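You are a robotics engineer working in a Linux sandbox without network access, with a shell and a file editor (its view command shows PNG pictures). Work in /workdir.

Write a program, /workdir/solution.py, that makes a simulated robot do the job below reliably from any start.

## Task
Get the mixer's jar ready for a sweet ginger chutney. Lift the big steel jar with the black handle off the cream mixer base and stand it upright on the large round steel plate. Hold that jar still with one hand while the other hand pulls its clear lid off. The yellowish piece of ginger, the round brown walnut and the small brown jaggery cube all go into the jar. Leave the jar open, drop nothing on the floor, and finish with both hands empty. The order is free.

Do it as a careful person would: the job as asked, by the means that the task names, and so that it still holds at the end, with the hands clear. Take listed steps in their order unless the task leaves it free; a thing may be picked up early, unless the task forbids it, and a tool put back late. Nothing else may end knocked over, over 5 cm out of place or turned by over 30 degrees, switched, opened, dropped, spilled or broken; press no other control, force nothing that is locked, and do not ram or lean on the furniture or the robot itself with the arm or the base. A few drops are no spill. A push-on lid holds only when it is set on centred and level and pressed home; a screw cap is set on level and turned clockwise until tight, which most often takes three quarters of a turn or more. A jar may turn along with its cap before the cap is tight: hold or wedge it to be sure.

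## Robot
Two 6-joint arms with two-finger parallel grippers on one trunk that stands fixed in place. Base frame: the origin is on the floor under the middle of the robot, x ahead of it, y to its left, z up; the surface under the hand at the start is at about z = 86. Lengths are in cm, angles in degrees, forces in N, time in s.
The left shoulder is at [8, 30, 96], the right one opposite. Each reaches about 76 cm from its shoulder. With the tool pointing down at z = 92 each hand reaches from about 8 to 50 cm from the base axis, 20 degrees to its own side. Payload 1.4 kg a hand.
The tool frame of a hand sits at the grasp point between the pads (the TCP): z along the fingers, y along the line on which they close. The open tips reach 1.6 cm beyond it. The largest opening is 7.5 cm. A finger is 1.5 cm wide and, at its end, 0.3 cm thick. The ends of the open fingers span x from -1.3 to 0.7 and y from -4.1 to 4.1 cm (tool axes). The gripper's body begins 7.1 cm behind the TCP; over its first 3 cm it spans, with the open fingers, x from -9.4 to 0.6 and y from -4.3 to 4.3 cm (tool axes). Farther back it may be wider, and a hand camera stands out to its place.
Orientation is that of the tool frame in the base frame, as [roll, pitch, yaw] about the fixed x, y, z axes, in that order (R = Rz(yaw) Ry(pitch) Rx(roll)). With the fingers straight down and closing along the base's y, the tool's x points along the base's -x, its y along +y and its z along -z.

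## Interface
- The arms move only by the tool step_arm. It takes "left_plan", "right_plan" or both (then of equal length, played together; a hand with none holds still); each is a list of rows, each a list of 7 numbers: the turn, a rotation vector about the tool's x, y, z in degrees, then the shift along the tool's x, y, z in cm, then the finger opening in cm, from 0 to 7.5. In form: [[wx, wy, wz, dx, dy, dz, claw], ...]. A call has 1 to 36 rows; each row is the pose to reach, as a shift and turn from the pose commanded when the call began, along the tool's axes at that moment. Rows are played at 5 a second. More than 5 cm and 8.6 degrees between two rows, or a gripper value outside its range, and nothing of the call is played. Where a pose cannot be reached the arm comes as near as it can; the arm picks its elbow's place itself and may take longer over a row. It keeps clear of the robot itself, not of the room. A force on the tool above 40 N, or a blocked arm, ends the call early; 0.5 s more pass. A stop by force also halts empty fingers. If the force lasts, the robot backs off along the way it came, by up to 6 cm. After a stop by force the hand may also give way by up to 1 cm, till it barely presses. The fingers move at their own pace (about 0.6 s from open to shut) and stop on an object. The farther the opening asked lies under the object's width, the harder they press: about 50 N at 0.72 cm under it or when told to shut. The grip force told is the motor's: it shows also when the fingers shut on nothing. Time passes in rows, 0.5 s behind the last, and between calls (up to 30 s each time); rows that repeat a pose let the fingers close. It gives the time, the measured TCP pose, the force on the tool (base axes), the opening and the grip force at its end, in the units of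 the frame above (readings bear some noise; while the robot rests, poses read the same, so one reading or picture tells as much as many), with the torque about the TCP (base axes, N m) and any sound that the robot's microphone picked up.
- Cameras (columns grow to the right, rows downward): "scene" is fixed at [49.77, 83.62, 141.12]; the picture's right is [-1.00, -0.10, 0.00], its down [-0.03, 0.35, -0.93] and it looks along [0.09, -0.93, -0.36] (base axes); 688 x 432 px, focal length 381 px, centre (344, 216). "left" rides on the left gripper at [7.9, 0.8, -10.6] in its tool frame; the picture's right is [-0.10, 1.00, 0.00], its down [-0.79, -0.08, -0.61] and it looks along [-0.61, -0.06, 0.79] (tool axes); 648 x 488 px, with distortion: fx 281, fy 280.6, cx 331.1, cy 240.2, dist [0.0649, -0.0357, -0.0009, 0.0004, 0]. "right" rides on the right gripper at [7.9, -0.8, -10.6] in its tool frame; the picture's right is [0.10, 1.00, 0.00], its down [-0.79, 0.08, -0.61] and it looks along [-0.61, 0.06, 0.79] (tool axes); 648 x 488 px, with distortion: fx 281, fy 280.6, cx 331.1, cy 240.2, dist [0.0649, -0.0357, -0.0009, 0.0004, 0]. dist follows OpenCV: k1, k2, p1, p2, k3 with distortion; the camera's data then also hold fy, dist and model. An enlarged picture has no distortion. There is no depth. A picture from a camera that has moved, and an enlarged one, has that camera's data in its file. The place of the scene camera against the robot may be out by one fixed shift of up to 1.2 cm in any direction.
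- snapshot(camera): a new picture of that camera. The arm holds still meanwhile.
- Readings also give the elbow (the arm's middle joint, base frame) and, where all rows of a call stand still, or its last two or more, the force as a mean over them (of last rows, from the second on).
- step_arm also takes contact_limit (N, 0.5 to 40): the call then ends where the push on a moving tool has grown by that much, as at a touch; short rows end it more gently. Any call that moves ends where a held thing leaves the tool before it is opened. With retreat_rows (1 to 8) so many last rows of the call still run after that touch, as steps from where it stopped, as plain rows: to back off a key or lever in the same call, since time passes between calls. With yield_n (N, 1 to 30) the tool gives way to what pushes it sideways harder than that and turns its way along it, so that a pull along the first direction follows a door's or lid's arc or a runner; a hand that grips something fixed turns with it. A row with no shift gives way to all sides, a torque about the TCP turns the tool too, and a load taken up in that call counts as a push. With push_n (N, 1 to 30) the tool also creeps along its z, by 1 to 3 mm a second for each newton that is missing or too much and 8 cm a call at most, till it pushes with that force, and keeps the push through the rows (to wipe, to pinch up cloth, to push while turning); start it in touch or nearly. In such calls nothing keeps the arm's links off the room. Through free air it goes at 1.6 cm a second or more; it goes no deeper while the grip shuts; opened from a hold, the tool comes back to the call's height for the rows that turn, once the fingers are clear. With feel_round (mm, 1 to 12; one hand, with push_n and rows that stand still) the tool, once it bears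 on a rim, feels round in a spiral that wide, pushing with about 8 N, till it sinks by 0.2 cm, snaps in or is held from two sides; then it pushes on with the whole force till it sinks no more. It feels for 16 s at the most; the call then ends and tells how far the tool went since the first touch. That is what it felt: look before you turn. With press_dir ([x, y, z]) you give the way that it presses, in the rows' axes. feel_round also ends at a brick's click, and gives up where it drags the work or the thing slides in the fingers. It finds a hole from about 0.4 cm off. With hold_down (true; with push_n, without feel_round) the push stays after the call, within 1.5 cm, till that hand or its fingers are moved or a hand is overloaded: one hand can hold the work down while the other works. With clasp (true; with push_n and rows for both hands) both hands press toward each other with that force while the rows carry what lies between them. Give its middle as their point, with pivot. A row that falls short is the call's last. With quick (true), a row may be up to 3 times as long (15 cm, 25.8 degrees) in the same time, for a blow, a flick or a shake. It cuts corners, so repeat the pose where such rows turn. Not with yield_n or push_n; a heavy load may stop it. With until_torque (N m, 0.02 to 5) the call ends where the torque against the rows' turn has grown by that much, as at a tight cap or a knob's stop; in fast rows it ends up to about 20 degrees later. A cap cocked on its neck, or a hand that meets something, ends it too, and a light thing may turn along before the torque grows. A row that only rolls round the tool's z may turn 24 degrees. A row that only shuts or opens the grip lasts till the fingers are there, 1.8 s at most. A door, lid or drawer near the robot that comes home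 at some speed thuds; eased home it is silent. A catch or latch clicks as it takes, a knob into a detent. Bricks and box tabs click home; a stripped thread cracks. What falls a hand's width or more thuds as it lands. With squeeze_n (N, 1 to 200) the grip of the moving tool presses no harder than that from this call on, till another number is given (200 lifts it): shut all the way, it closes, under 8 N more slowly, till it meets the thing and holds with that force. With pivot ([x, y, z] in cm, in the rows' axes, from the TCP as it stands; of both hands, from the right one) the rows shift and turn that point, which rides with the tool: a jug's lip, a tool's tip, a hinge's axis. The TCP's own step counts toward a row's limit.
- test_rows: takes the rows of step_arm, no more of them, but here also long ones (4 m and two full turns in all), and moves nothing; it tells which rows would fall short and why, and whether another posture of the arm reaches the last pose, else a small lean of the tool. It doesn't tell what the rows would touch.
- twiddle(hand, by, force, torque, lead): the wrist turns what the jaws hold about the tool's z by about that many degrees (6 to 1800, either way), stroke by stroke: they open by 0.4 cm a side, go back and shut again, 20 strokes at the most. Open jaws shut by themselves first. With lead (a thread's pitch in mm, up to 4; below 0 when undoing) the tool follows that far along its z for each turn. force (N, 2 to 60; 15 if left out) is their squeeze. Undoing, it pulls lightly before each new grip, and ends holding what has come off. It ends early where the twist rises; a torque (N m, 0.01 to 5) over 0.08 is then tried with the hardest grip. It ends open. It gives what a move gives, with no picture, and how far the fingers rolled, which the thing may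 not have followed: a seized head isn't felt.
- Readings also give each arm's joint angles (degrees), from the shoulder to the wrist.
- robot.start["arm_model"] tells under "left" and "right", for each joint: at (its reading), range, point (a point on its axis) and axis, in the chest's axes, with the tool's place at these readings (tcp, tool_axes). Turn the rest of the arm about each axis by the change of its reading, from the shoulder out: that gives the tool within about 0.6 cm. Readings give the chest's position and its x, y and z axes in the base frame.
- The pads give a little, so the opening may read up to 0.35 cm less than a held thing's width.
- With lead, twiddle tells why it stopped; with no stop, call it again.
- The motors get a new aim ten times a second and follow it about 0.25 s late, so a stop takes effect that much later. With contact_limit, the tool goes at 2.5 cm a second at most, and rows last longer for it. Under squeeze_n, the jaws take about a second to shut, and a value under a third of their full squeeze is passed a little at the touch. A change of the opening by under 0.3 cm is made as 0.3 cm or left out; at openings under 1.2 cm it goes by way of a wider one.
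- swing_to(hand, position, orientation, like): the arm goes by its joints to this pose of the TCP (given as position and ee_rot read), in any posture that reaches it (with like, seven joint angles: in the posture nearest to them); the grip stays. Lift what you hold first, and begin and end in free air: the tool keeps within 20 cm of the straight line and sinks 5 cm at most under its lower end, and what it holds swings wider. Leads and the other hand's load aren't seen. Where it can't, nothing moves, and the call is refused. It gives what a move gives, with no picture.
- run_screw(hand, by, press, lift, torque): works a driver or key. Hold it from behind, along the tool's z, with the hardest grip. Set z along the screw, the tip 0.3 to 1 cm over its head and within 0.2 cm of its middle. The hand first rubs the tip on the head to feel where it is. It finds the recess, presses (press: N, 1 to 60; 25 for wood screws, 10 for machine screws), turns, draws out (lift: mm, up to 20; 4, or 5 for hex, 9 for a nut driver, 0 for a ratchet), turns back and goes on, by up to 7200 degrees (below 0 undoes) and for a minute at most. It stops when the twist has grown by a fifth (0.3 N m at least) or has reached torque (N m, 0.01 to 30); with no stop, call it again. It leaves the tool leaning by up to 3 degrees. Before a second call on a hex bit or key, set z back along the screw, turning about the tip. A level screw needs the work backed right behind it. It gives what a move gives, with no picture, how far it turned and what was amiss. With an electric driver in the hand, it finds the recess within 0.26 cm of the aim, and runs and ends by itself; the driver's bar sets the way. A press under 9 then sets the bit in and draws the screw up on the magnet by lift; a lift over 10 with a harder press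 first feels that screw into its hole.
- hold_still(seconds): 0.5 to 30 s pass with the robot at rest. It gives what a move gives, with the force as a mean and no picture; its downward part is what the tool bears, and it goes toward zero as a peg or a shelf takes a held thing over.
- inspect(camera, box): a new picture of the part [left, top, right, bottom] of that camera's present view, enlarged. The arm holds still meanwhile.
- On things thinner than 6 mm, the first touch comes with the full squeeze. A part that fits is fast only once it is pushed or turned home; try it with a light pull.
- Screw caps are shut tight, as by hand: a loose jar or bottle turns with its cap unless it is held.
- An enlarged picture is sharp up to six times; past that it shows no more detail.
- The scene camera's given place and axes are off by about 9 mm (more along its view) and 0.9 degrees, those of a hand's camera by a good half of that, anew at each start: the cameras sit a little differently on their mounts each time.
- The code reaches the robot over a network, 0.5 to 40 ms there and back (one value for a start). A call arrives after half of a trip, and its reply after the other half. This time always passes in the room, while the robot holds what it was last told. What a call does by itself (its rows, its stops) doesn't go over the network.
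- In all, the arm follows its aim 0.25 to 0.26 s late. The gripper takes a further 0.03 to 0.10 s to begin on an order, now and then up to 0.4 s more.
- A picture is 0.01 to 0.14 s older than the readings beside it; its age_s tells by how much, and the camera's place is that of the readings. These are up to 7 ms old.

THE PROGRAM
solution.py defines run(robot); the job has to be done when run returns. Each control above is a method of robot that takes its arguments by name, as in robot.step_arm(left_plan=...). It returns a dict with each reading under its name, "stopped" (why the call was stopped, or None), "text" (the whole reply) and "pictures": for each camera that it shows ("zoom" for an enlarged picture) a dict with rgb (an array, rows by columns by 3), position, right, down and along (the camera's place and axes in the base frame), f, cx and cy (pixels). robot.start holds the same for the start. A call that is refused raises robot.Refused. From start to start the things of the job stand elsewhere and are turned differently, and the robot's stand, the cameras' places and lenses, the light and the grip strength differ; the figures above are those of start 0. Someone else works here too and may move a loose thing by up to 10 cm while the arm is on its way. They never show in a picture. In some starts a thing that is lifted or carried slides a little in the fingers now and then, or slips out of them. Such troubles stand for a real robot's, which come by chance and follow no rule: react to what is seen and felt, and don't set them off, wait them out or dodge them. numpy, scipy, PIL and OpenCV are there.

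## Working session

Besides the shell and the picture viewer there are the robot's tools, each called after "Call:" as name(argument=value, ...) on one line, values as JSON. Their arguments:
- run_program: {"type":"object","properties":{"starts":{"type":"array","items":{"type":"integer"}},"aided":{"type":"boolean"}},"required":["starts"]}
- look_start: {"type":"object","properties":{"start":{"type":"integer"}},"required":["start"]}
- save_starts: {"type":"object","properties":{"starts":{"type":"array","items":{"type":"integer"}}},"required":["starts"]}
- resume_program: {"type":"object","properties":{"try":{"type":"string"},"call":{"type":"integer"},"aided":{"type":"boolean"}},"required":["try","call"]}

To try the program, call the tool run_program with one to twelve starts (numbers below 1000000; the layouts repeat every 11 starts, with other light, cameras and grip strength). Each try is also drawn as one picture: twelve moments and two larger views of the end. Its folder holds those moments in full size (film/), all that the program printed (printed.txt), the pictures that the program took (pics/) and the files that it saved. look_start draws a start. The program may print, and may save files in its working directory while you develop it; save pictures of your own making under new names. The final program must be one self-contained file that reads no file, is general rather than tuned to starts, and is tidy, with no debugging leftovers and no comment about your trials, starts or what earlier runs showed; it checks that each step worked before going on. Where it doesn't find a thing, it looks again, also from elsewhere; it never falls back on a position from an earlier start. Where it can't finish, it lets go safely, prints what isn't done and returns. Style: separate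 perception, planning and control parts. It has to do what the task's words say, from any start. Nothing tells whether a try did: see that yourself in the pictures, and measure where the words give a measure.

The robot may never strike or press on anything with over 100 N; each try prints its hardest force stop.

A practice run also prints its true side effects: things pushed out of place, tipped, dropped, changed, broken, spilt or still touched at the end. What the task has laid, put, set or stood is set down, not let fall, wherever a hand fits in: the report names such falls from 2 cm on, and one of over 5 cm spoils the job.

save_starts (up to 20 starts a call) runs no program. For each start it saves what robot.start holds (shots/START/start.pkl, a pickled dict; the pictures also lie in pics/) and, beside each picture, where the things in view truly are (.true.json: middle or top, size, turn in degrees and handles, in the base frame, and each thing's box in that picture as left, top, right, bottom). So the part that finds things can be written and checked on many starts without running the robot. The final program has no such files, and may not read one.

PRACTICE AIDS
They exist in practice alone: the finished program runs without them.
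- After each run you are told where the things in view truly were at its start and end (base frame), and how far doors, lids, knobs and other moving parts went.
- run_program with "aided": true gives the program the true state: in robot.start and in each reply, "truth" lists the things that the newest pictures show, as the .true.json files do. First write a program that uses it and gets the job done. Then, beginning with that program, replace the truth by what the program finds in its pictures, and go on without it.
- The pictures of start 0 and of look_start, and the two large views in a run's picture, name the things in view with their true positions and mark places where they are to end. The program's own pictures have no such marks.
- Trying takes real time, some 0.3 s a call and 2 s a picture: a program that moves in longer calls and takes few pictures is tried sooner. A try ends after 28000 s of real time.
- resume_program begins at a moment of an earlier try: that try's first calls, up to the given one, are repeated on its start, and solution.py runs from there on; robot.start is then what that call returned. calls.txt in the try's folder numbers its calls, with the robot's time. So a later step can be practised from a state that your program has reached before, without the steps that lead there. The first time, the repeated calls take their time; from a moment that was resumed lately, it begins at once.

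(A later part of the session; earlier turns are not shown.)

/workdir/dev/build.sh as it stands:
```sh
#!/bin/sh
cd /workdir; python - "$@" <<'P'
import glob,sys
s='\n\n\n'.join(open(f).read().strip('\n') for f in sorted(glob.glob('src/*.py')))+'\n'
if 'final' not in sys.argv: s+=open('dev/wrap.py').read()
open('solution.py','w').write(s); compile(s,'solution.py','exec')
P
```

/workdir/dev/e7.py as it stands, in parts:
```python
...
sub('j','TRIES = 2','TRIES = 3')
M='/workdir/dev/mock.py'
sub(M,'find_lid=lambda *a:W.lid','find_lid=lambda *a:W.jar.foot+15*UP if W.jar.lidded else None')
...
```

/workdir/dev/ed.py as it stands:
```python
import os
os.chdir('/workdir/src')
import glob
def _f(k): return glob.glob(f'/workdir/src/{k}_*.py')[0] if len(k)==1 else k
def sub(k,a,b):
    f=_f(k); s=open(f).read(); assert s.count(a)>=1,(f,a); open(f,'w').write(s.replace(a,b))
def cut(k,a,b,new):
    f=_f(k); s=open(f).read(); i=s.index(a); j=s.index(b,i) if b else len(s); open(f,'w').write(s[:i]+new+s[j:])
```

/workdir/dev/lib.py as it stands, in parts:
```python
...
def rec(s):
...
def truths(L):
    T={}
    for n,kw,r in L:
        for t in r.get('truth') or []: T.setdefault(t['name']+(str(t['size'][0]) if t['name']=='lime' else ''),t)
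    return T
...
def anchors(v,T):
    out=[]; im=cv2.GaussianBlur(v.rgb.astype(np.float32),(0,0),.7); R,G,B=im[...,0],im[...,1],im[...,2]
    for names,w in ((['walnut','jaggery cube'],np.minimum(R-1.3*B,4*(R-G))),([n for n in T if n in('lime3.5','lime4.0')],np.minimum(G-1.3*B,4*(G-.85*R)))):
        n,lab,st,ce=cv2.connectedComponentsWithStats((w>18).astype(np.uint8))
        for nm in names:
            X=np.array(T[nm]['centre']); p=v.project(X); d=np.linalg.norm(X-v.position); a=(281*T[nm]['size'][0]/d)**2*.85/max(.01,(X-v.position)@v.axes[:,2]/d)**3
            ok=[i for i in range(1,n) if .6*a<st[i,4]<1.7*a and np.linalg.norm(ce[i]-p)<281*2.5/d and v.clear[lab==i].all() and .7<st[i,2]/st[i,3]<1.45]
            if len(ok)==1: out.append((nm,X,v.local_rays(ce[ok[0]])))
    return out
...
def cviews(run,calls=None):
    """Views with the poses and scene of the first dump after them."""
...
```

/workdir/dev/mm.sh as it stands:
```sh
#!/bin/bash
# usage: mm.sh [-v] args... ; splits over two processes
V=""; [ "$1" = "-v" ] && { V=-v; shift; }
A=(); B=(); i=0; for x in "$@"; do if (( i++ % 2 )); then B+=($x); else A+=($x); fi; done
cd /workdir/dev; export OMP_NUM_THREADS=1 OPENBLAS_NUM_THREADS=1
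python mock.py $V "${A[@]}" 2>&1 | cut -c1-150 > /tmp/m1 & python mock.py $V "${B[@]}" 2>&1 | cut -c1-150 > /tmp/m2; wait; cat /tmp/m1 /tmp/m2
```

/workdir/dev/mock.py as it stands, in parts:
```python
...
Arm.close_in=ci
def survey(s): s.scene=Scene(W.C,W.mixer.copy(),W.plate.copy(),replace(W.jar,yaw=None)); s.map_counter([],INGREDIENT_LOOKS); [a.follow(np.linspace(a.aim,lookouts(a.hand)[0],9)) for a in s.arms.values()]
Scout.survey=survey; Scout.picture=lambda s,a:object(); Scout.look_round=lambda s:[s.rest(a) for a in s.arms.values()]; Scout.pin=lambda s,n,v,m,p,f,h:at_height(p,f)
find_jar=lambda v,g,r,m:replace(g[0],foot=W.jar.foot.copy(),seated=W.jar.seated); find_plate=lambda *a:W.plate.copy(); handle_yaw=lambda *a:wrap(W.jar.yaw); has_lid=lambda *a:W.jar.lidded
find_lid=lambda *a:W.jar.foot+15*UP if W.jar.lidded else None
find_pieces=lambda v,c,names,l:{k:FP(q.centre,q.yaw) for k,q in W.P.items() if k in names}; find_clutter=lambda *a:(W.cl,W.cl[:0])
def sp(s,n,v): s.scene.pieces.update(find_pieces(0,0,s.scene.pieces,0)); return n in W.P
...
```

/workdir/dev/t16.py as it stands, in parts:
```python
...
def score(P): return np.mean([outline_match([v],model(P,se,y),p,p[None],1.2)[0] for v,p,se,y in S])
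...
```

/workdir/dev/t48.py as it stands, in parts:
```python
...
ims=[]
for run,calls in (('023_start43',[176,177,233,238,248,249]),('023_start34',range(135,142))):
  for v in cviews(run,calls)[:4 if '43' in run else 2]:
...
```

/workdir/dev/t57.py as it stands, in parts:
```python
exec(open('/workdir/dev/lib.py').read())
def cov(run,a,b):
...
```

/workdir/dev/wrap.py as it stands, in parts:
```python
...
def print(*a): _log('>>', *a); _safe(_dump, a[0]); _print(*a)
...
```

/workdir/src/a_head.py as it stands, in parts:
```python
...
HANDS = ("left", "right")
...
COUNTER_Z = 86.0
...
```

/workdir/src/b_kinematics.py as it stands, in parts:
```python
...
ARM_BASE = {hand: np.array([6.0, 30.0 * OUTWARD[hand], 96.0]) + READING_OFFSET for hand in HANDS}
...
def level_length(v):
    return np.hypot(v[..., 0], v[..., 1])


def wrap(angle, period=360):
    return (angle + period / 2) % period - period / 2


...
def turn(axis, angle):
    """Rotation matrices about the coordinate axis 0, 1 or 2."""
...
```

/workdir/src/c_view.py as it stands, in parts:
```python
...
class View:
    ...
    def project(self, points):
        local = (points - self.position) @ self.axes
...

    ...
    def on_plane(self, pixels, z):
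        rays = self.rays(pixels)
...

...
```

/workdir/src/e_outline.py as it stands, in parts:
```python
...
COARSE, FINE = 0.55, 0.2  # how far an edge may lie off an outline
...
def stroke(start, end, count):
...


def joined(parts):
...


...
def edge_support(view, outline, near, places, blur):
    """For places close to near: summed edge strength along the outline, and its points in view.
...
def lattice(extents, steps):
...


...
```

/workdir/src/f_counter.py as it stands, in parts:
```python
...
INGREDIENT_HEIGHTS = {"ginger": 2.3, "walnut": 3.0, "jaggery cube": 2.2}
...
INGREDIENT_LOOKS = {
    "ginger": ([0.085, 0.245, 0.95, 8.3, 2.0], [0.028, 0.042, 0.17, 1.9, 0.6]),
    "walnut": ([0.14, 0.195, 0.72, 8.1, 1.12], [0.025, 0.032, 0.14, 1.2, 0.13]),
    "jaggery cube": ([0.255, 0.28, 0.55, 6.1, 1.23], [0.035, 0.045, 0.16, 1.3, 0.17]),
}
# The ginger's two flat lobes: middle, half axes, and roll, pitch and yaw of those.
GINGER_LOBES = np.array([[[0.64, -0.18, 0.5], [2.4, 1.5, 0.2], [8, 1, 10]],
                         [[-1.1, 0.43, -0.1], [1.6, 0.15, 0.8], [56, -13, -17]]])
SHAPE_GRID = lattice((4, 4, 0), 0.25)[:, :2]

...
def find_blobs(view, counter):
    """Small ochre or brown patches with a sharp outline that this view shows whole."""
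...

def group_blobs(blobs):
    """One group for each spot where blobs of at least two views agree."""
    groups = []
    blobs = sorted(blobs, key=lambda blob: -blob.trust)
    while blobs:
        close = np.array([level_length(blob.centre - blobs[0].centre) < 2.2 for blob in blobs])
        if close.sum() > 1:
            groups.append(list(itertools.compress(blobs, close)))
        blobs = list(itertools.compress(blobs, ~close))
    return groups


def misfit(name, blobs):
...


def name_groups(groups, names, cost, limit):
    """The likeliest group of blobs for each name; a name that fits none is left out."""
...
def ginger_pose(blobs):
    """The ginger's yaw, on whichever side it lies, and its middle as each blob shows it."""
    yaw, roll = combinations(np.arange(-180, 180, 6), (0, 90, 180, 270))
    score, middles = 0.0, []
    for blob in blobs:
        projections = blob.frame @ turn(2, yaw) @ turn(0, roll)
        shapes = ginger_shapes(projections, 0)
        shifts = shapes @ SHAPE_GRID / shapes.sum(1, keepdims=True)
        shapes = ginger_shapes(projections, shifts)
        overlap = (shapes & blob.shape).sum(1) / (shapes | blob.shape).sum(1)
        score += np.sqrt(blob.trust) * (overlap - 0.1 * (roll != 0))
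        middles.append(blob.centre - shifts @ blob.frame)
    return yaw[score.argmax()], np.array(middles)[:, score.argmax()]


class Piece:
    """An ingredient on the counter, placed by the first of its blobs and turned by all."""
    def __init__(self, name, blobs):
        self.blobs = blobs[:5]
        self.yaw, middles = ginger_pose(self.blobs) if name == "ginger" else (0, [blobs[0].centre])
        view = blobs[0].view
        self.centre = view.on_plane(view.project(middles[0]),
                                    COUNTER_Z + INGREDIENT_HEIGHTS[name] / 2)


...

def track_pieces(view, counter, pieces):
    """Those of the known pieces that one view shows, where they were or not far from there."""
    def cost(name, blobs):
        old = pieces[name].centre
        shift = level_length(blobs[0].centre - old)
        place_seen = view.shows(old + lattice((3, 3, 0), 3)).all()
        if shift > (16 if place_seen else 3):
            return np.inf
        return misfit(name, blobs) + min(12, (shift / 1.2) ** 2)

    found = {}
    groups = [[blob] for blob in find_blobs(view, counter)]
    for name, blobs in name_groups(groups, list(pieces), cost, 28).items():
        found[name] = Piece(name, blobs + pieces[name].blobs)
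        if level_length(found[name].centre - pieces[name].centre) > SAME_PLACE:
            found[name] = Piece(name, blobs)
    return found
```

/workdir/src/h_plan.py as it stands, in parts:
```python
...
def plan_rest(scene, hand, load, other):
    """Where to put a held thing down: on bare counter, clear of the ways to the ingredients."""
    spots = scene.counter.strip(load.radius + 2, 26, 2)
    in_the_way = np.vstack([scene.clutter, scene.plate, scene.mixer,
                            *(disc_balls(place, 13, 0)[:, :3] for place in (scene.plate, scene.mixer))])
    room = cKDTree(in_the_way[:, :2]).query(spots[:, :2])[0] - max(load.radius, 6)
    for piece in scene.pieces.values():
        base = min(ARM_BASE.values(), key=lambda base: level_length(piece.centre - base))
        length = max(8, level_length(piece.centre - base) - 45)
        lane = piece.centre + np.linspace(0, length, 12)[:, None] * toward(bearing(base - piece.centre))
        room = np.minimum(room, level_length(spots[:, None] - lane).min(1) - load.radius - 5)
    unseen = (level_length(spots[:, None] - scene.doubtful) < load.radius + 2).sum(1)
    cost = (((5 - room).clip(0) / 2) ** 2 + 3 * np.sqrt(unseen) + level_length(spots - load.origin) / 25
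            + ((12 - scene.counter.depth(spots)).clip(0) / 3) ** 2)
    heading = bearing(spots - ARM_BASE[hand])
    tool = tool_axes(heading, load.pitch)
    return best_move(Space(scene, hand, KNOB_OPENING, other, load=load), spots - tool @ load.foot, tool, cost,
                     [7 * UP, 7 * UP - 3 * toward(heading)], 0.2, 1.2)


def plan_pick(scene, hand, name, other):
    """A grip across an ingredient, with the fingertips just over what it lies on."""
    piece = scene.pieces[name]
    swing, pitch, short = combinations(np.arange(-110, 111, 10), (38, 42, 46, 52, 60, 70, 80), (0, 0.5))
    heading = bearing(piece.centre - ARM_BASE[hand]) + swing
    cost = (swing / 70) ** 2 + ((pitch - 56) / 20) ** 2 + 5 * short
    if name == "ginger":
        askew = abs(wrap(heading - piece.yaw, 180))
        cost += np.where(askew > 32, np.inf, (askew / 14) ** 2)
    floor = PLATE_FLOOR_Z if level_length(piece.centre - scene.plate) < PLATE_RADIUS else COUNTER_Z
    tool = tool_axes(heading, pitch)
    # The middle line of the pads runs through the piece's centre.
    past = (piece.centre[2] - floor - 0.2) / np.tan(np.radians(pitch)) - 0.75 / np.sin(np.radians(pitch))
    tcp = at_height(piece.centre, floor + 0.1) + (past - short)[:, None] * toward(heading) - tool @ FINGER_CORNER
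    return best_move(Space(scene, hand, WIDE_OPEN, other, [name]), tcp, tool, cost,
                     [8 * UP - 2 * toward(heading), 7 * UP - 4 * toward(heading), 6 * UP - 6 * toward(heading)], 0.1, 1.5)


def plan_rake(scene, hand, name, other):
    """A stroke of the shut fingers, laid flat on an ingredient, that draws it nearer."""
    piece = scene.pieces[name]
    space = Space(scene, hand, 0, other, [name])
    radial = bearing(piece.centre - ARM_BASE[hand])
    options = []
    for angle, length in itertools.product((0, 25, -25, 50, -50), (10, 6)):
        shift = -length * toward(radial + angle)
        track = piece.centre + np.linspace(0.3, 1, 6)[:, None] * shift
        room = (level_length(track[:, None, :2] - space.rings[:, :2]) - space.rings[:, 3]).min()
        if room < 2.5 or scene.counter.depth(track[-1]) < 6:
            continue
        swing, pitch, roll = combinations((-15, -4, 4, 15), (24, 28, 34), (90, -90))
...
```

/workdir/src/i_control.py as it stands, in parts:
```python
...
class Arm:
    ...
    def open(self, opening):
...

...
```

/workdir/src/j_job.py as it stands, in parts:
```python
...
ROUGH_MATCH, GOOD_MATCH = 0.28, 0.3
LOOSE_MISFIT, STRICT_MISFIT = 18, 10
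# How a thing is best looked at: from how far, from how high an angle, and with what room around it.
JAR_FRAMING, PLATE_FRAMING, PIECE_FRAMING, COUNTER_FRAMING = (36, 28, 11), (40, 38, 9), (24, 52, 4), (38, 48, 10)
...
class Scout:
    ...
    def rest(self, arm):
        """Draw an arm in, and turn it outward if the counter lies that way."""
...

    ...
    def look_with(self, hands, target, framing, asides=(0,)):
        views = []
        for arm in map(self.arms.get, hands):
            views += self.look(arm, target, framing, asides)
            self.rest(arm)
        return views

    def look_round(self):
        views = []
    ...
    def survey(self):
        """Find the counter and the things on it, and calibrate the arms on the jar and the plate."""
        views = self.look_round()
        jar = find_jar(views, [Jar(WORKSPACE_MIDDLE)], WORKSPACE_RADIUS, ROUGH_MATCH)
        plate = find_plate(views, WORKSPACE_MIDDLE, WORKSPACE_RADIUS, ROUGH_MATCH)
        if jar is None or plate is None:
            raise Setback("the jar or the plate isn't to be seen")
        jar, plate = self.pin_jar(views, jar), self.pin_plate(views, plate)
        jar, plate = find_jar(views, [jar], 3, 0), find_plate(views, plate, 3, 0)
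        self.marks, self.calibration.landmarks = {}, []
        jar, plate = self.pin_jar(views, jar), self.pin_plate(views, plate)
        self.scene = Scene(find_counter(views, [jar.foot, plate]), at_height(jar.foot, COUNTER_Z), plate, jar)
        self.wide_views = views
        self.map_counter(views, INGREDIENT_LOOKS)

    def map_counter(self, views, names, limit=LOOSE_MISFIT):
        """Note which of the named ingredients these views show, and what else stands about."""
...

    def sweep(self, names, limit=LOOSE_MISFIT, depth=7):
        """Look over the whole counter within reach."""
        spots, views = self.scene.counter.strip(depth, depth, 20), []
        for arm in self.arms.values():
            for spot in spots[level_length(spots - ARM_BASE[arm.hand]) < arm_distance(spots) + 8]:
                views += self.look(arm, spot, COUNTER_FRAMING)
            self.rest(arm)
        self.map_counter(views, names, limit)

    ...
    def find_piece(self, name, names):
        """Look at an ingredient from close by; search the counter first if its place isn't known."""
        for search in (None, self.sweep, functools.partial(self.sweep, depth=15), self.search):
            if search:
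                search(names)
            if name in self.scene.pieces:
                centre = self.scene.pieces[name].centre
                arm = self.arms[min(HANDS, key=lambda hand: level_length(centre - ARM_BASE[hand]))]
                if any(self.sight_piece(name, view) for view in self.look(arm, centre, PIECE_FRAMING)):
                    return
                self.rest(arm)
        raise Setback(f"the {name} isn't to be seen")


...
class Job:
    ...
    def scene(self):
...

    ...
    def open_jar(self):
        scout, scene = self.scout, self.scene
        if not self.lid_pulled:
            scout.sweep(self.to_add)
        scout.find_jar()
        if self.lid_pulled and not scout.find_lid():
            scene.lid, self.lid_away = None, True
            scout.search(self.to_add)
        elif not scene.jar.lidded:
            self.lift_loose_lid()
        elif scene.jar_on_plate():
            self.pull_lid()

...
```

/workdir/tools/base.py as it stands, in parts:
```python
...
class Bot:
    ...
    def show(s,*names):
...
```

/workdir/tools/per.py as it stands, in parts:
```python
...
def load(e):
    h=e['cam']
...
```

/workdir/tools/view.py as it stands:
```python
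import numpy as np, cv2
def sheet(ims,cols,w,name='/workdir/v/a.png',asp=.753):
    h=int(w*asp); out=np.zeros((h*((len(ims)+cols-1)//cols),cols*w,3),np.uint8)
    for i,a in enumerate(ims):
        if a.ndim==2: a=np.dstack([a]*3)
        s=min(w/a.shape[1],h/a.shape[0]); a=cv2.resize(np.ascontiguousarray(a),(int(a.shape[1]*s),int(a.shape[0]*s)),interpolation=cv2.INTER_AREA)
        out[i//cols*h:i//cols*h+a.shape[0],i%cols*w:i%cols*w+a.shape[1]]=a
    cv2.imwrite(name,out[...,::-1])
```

View /workdir/v/a.png

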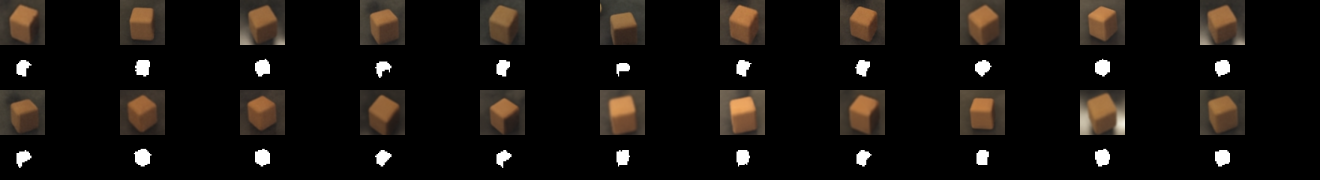

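```bash
cd /workdir/dev && cat ../src/c_view.py | sed -n 4,102p
```

```text
# ======================================================================================

EDGE_DIRECTIONS, EDGE_SPREADS = 12, (1.2, 1.9, 3.0, 5.0)
FINGERTIPS = np.array([[0.5, 3.9, 1.55], [0.5, -3.9, 1.55]])


def finger_corners(gap, side):
    """Corners of one wedge-shaped finger, in the tool frame."""
    corners = np.array([(0.7, 0, 1.6), (0.7, 0.3, 1.6), (-1.3, 0, 1.6), (0.6, 2.8, -5),
                        (0.6, 2.8, -7.5), (0.6, 0, -7.5), (-9.4, 0, -5.5), (-9.4, 0, -8)])
    return (corners + [0, gap / 2, 0]) * [1, side, 1]


class View:
    """An undistorted picture from a hand camera, with the camera's pose."""

    def __init__(self, picture, hand, joints, gap):
        self.hand, self.joints, self.gap = hand, joints, gap
        self.focal = np.array([picture["f"], picture.get("fy", picture["f"])])
        self.centre = np.array([picture["cx"], picture["cy"]])
        self.position = np.array(picture["position"], float) + READING_OFFSET
        self.axes = Rotation.from_matrix(
            np.transpose([picture["right"], picture["down"], picture["along"]])).as_matrix()
        tcp, tool = forward(hand, joints)
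        self.mount = ((self.position - tcp) @ tool, tool.T @ self.axes)

        self.rgb = np.ascontiguousarray(picture["rgb"])
        self.clear = np.full(self.rgb.shape[:2], 255, np.uint8)
        if picture.get("dist") is not None:
            lens = np.array([[self.focal[0], 0, self.centre[0]],
                             [0, self.focal[1], self.centre[1]], [0, 0, 1]])
            self.rgb, self.clear = (cv2.undistort(image, lens, np.array(picture["dist"], float))
                                    for image in (self.rgb, self.clear))
        self._frame = self.clear

    def mask_gripper(self, tcp, tool):
        """Note which pixels the hand's own gripper leaves clear."""
        clear = self._frame.copy()
        body = np.array(list(itertools.product((0.6, -9.4), (-4.6, 4.6), (-5.4, -12))))
        for part in (finger_corners(self.gap, 1), finger_corners(self.gap, -1), body):
            corners = np.clip(self.project(tcp + part @ tool.T), -3e4, 3e4).astype(np.int32)
            cv2.fillConvexPoly(clear, cv2.convexHull(corners), 0)
        self.clear = cv2.erode(clear, np.ones((3, 3)), borderValue=0) > 250

    def project(self, points):
        local = (points - self.position) @ self.axes
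        return self.centre + self.focal * local[..., :2] / np.maximum(local[..., 2:], 1e-2)

    def local_rays(self, pixels):
        slope = (np.asarray(pixels, float) - self.centre) / self.focal
        return unit(np.concatenate([slope, np.ones_like(slope[..., :1])], -1))

    def rays(self, pixels):
        return self.local_rays(pixels) @ self.axes.T

    def on_plane(self, pixels, z):
        rays = self.rays(pixels)
        return self.position + rays * (z - self.position[2]) / np.minimum(rays[..., 2:], -1e-3)

    def index(self, pixels):
        """Row and column for each pixel, kept inside the picture."""
        rows, columns = self.clear.shape
        return (np.clip(np.rint(pixels[..., 1]), 0, rows - 1).astype(int),
                np.clip(np.rint(pixels[..., 0]), 0, columns - 1).astype(int))

    def shows(self, points):
        return self.clear[self.index(self.project(points))]

    def features(self):
        """Distinctive spots: rays (camera frame), descriptors, and how unlike all others each is."""
        grey = cv2.createCLAHE(2, (4, 4)).apply(cv2.cvtColor(self.rgb, cv2.COLOR_RGB2GRAY))
        mask = cv2.erode(self.clear.astype(np.uint8), np.ones((15, 15)))
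        spots, looks = cv2.SIFT_create(1500, contrastThreshold=0.015).detectAndCompute(grey, mask)
        if len(spots) < 20:
            return None
        rays = self.local_rays([spot.pt for spot in spots])
        looks = np.sqrt(looks / looks.sum(1, keepdims=True))
        return rays, looks, 1 - (looks @ looks.T * (rays @ rays.T < 0.9999)).max(1)

    @functools.lru_cache(maxsize=40)
    def edges(self, spread):
        """Edge strength (0 to 255) for each direction of the edge's normal, blurred by spread."""
        image = cv2.GaussianBlur(np.log(self.rgb.astype(np.float32) + 25), (0, 0), 1.0)
        gx, gy = (cv2.Sobel(image, cv2.CV_32F, k, 1 - k) / 8 for k in (1, 0))
        xx, yy, xy = (cv2.transform(product, np.full((1, 3), 1 / 3)) for product in (gx * gx, gy * gy, gx * gy))
        angle, power = 0.5 * np.arctan2(2 * xy, xx - yy), xx + yy
        rows, columns = np.indices(power.shape, np.float32)
        crest = self.clear.copy()
        for way in (1, -1):
            crest &= power >= cv2.remap(power, columns + way * np.cos(angle),
                                        rows + way * np.sin(angle), cv2.INTER_LINEAR)
        strength, angle = power[crest] / (power[crest] + 0.022 ** 2), angle[crest]
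        layers = []
        for normal in np.arange(EDGE_DIRECTIONS) * np.pi / EDGE_DIRECTIONS:
            layer = np.zeros_like(power)
            layer[crest] = strength * np.cos(angle - normal) ** 20
            blurred = cv2.GaussianBlur(layer, (0, 0), spread)
            layers.append(cv2.convertScaleAbs(blurred, alpha=255 * 2.5 * spread))
        return np.stack(layers, -1)
```

```bash
cd /workdir/dev && cat > t58.py <<'E'
exec(open('/workdir/dev/lib.py').read())
if not os.path.exists('/tmp/cubes2.pkl'):
  out=[]
  for run in ['023_start34','023_start35','023_start40','023_start42','023_start44']+[f'025_start{s}' for s in (35,37,39,43,45,46)]:
    L=pickle.load(open(f'/workdir/runs/{run}/rec.pkl','rb')); tr=open(f'/workdir/runs/{run}/trace.txt').read().split('\n')
    i0=next(int(l.split()[0]) for l in tr if "ADD ['jag" in l); t=truths(L)['jaggery cube']
    for v in cviews(run,set(range(i0,i0+6))):
        B=[b for b in find_blobs(v,v.scene.counter) if level_length(b.centre-t['centre'])<3.5]
        v.scene=None; v._edges={}
        if B: out.append((run,t,B[0]))
  pickle.dump(out,open('/tmp/cubes2.pkl','wb'))
CUBE=np.array([2.45,2.1,2.1])
def cube_outline(eye, yaw):
    axes = turn(2, yaw).T * CUBE[:,None]/2
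    axes *= np.sign(axes @ eye)[:, None]
    return joined(stroke(b - c - 0.75 * a, b - c + 0.75 * a, 6) for a,b,c in itertools.permutations(axes))
for run,t,b in pickle.load(open('/tmp/cubes2.pkl','rb')):
    v=b.view; c=v.on_plane(v.project(b.centre),87.1); places=c+lattice((1,1,0),.1)[:,:2]@b.frame; Y=np.arange(0,180,6.)
    M=np.array([edge_support(v,cube_outline(v.position-c,y),c,places,.1)[0] for y in Y])/36; i,j=np.unravel_index(M.argmax(),M.shape)
    p=v.on_plane(v.project(places[j]),87.1)
    print(run[-2:],f'{M.max():.2f} yaw err {wrap(Y[i]-t["yaw"],180):4.0f} blob',(c-t['centre'])[:2],'edge',(p-t['centre'])[:2])
E
python t58.py | head -30
```

```text
34 0.44 yaw err    8 blob [ 0.1 -1.3] edge [-0.2 -1.7]
34 0.41 yaw err  -82 blob [-0.1 -1.4] edge [-0.5 -1.2]
35 0.48 yaw err   89 blob [-0.4  0.7] edge [-0.7  0.6]
35 0.59 yaw err   89 blob [0.3 1. ] edge [-0.5  0.7]
40 0.48 yaw err  -87 blob [-0.   0.7] edge [-0.3  0.3]
40 0.51 yaw err   87 blob [0.3 1.2] edge [-0.5  0.2]
42 0.44 yaw err   88 blob [-1.   1.3] edge [-1.4  1.3]
42 0.45 yaw err  -86 blob [-1.   1.4] edge [-1.4  1.4]
44 0.56 yaw err   87 blob [-0.5  1.2] edge [-1.1  1.2]
44 0.45 yaw err   87 blob [-0.1  0.7] edge [-0.6  0.8]
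35 0.53 yaw err   -7 blob [-0.4  0.7] edge [-0.6  0.8]
35 0.58 yaw err   89 blob [0.2 0.9] edge [-0.4  0.6]
37 0.53 yaw err  -86 blob [-0.8  0.7] edge [-1.1  0.9]
37 0.50 yaw err  -86 blob [-0.7  0.7] edge [-1.  1.]
39 0.53 yaw err    0 blob [-0.7  0.6] edge [-0.6  0.2]
39 0.50 yaw err   -6 blob [-0.7  1. ] edge [-0.6  0.2]
43 0.52 yaw err   86 blob [ 1.  -1.6] edge [ 1.  -1.6]
43 0.49 yaw err   86 blob [ 1.  -1.4] edge [ 0.5 -1.4]
45 0.43 yaw err    2 blob [ 0.1 -1.4] edge [-0.4 -1.7]
45 0.42 yaw err    2 blob [-0.1 -1.4] edge [-0.5 -1.5]
46 0.41 yaw err   89 blob [-0.4  0.8] edge [-0.3  0.9]
46 0.55 yaw err   89 blob [-0.1  0.8] edge [-0.4  0.8]
```

```bash
cd /workdir/dev && cat > e8.py <<'E'
from ed import *
sub('f','''SHAPE_GRID =''','''SHAPE_GRID =''')
sub('f','''def group_blobs(blobs):
    """One group for each spot where blobs of at least two views agree."""
    groups = []
    blobs = sorted(blobs, key=lambda blob: -blob.trust)
''','''def group_blobs(views, counter):
    """The blobs of all the views, in one group for each spot."""
    groups = []
    blobs = sorted((blob for view in views for blob in find_blobs(view, counter)), key=lambda blob: -blob.trust)
''')
sub('f','''        if close.sum() > 1:
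            groups.append(list(itertools.compress(blobs, close)))
''','''        groups.append(list(itertools.compress(blobs, close)))
''')
sub('f','''and its middle as each blob shows it."""''','''and its middle as the first blob shows it."""''')
sub('f','''    return yaw[score.argmax()], np.array(middles)[:, score.argmax()]
''','''    return yaw[score.argmax()], middles[0][score.argmax()]


def cube_outline(eye, yaw):
    half_axes = turn(2, yaw).T * INGREDIENT_HEIGHTS["jaggery cube"] / 2
    half_axes *= np.sign(half_axes @ eye)[:, None]
    return joined(stroke(near - far - 0.75 * along, near - far + 0.75 * along, 6)
                  for along, near, far in itertools.permutations(half_axes))


def cube_pose(blob):
    """The jaggery cube's yaw and middle, by its edges, as its colour fades on shaded faces."""
    view, yaws = blob.view, np.arange(0, 90, 6)
    places = blob.centre + lattice((0.8, 0.8, 0), 0.1)[:, :2] @ blob.frame
    support = np.array([edge_support(view, cube_outline(view.position - blob.centre, yaw),
                                     blob.centre, places, FINE / 2)[0] for yaw in yaws])
    best_yaw, best_place = np.unravel_index(support.argmax(), support.shape)
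    return yaws[best_yaw], places[best_place]
''')
cut('f','''        self.yaw, middles = ginger_pose''','''def track_pieces''','''        if name == "ginger":
            self.yaw, middle = ginger_pose(self.blobs)
        elif name == "jaggery cube":
            self.yaw, middle = cube_pose(blobs[0])
        else:
            self.yaw, middle = 0, blobs[0].centre
        view = blobs[0].view
        self.centre = view.on_plane(view.project(middle), COUNTER_Z + INGREDIENT_HEIGHTS[name] / 2)


def find_glimpses(views, counter, names):
    """Places at which just one of the views shows what may be one of the named ingredients."""
    return [group[0].centre for group in group_blobs(views, counter)
            if len(group) == 1 and any(misfit(name, group) < LOOSE_MISFIT for name in names)]


def find_pieces(views, counter, names, limit):
    """Those of the named ingredients that at least two of the views show."""
    groups = [group for group in group_blobs(views, counter) if len(group) > 1]
    return {name: Piece(name, blobs)
            for name, blobs in name_groups(groups, names, misfit, limit).items()}


''')
sub('j','LOOSE_MISFIT, STRICT_MISFIT = 18, 10\n','')
sub('f',"# The ginger's two flat","LOOSE_MISFIT, STRICT_MISFIT = 18, 10\n# The ginger's two flat")
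sub('h','''        cost += np.where(askew > 32, np.inf, (askew / 14) ** 2)
''','''        cost += np.where(askew > 32, np.inf, (askew / 14) ** 2)
    elif name == "jaggery cube":
        cost += (wrap(heading - piece.yaw, 90) / 20) ** 2
''')
sub('j','''        """Look over the whole counter within reach."""''','''        """Look over the whole counter within reach, and once more at what was only glimpsed."""''')
sub('j','''            self.rest(arm)
        self.map_counter(views, names, limit)''','''            self.rest(arm)
        for place in find_glimpses(views, self.scene.counter, names):
            views += self.look_with([nearer_hand(place)], place, PIECE_FRAMING)
        self.map_counter(views, names, limit)''')
sub('j','''self.arms[min(HANDS, key=lambda hand: level_length(centre - ARM_BASE[hand]))]''','''self.arms[nearer_hand(centre)]''')
sub('h','''min(ARM_BASE.values(), key=lambda base: level_length(piece.centre - base))''','''ARM_BASE[nearer_hand(piece.centre)]''')
sub('j','''        self.map_counter(views, INGREDIENT_LOOKS)
''','''        self.map_counter(views, INGREDIENT_LOOKS)
        self.sweep(INGREDIENT_LOOKS)
''')
sub('j','''        if not self.lid_pulled:
            scout.sweep(self.to_add)
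''','')
sub('/workdir/dev/mock.py',"find_clutter=lambda","find_glimpses=lambda *a:[]; find_clutter=lambda")
sub('/workdir/dev/mock.py',"for a in s.arms.values()]\nScout.survey","for a in s.arms.values()]; s.sweep(INGREDIENT_LOOKS)\nScout.survey")
E
python e8.py; sed -n 4,140p ../src/b_kinematics.py
```

```text
# ======================================================================================

READING_OFFSET = 0.8 * UP  # over the counter, the arms stand this much higher than they read
ARM_BASE = {hand: np.array([6.0, 30.0 * OUTWARD[hand], 96.0]) + READING_OFFSET for hand in HANDS}
LINKS = np.array([[2, 0, 0], [0, 0, 26.4], [24.5, 0, 6], [7.4, 0, 0], [0, 0, 0]], float)
WRIST_TO_TCP = np.array([4.4, 0.0, 16.62])
JOINT_LOW = np.array([-145, -88, 14.5, -88, -88, -118.0])
JOINT_HIGH = np.array([145, 118, 175, 88, 88, 118.0])
STIFFNESS = np.radians([8000, 8000, 8000, 1000, 1000, 1000])  # N cm per degree
LEVEL_TOOL = np.array([[0, 0, 1.0], [0, 1, 0], [-1, 0, 0]])


def unit(v):
    return v / np.maximum(np.linalg.norm(v, axis=-1, keepdims=True), 1e-9)


def toward(heading):
    """Level unit vector for a compass heading."""
    a = np.radians(heading)
    return np.stack([np.cos(a), np.sin(a), np.zeros_like(a)], -1)


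def bearing(v):
    return np.degrees(np.arctan2(v[..., 1], v[..., 0]))


def level_length(v):
    return np.hypot(v[..., 0], v[..., 1])


def wrap(angle, period=360):
    return (angle + period / 2) % period - period / 2


def at_height(point, z):
    point = np.array(point, float)
    point[..., 2] = z
    return point


def combinations(*values):
    return [column.ravel().astype(float) for column in np.meshgrid(*values, indexing="ij")]


def arm_distance(points):
    """Level distance to the nearer arm's base."""
    return np.min([level_length(points - base) for base in ARM_BASE.values()], axis=0)


def turn(axis, angle):
    """Rotation matrices about the coordinate axis 0, 1 or 2."""
    a = np.radians(angle)
    i, j = (axis + 1) % 3, (axis + 2) % 3
    m = np.zeros(np.shape(a) + (3, 3))
    m[..., axis, axis] = 1
    m[..., i, i] = m[..., j, j] = np.cos(a)
    m[..., j, i], m[..., i, j] = np.sin(a), -np.sin(a)
    return m


def rotate(matrices, vectors):
    return np.einsum("...ij,...j->...i", matrices, vectors)


def tool_axes(heading, pitch, roll=0):
    """Tool pointing along a heading, pitched below the level, camera underneath."""
    return turn(2, heading) @ turn(1, pitch) @ LEVEL_TOOL @ turn(2, roll)


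def pitch_of(tool):
    return -np.degrees(np.arcsin(tool[2, 2]))


def chain(hand, q):
    """Joint origins, joint axes, TCP and tool axes for joint angles q (..., 6)."""
    q = np.asarray(q, float)
    point = np.broadcast_to(ARM_BASE[hand], q.shape[:-1] + (3,))
    frame, origins, axes = np.eye(3), [], []
    for j, (axis, zero) in enumerate(((2, 0), (1, 0), (1, -90), (1, 0), (2, 0))):
        frame = frame @ turn(axis, q[..., j] + zero)
        origins.append(point)
        axes.append(frame[..., axis])
        point = point + frame @ LINKS[j]
    frame = frame @ LEVEL_TOOL @ turn(2, q[..., 5])
    return (np.stack(origins + [point], -2), np.stack(axes + [frame[..., 2]], -2),
            point + frame @ WRIST_TO_TCP, frame)


def forward(hand, q):
    return chain(hand, q)[2:]


def inverse(hand, position, axes, margin=0.0):
    """Joint angles for tool poses: NaN where out of reach or within margin of a joint's end.

    With no margin, the angles that come nearest.
    """
    wrist = position - axes @ WRIST_TO_TCP - ARM_BASE[hand]
    yaw = bearing(wrist)
    local = turn(2, -yaw) @ axes
    swing = np.degrees(np.arcsin(np.clip(local[..., 1, 2], -1, 1)))
    dip = np.arctan2(-local[..., 2, 2], local[..., 0, 2])
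    out = level_length(wrist) - LINKS[0, 0] - LINKS[3, 0] * np.cos(dip)
    rise = wrist[..., 2] + LINKS[3, 0] * np.sin(dip)
    upper, fore = np.linalg.norm(LINKS[1:3], axis=1)
    cosine = (out ** 2 + rise ** 2 - upper ** 2 - fore ** 2) / (2 * upper * fore)
    bend = np.arccos(np.clip(cosine, -1, 1))
    shoulder = np.degrees(np.arctan2(out, rise)
                          - np.arctan2(fore * np.sin(bend), upper + fore * np.cos(bend)))
    elbow = np.degrees(bend + np.arctan2(LINKS[2, 2], LINKS[2, 0]))
    dip = np.degrees(dip)
    rest = np.swapaxes(turn(1, dip) @ turn(2, swing) @ LEVEL_TOOL, -1, -2) @ local
    q = np.stack([yaw, shoulder, elbow, dip - shoulder - elbow + 90, swing,
                  bearing(rest[..., 0])], -1)
    if margin is None:
        return q
    inside = ((q >= JOINT_LOW + margin) & (q <= JOINT_HIGH - margin)).all(-1)
    return np.where((inside & (abs(cosine) <= 1))[..., None], q, np.nan)


def lever_arms(hand, q, point):
    """Travel of a point that rides with the tool, per radian of each joint (..., 6, 3)."""
    origins, axes = chain(hand, q)[:2]
    return np.cross(axes, point[..., None, :] - origins)


def own_torque(hand, q):
    """Rough torque of the arm's own weight on each joint, in N m."""
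    origins, axes, tcp, _ = chain(hand, q)
    ends = np.concatenate([origins[..., 1:, :], tcp[..., None, :]], -2)
    torque = np.zeros(np.shape(q))
    for link, weight, share in ((1, 14, 0.5), (2, 10, 0.5), (3, 8, 0.7), (5, 9, 0.35)):
        middle = origins[..., link, :] * (1 - share) + ends[..., link, :] * share
        lever = np.cross(axes, middle[..., None, :] - origins)[..., 2]
        torque[..., :link + 1] -= weight * lever[..., :link + 1] / 100
    return torque
```

```bash
cd /workdir/dev && python - <<'E'
from ed import *
sub('b','''def arm_distance(points):''','''def nearer_hand(point):
    return min(HANDS, key=lambda hand: level_length(point - ARM_BASE[hand]))


def arm_distance(points):''')
E
./mm.sh 11 17 15 21 | head -20; ./build.sh
```

```text
== 11 sim 988 cpu 16 left [] off 0.0
== 15 sim 1090 cpu 15 left [] off 1.7
== 17 sim 1323 cpu 21 left [] off 3.4
== 21 sim 1080 cpu 14 left [] off 0.0
```

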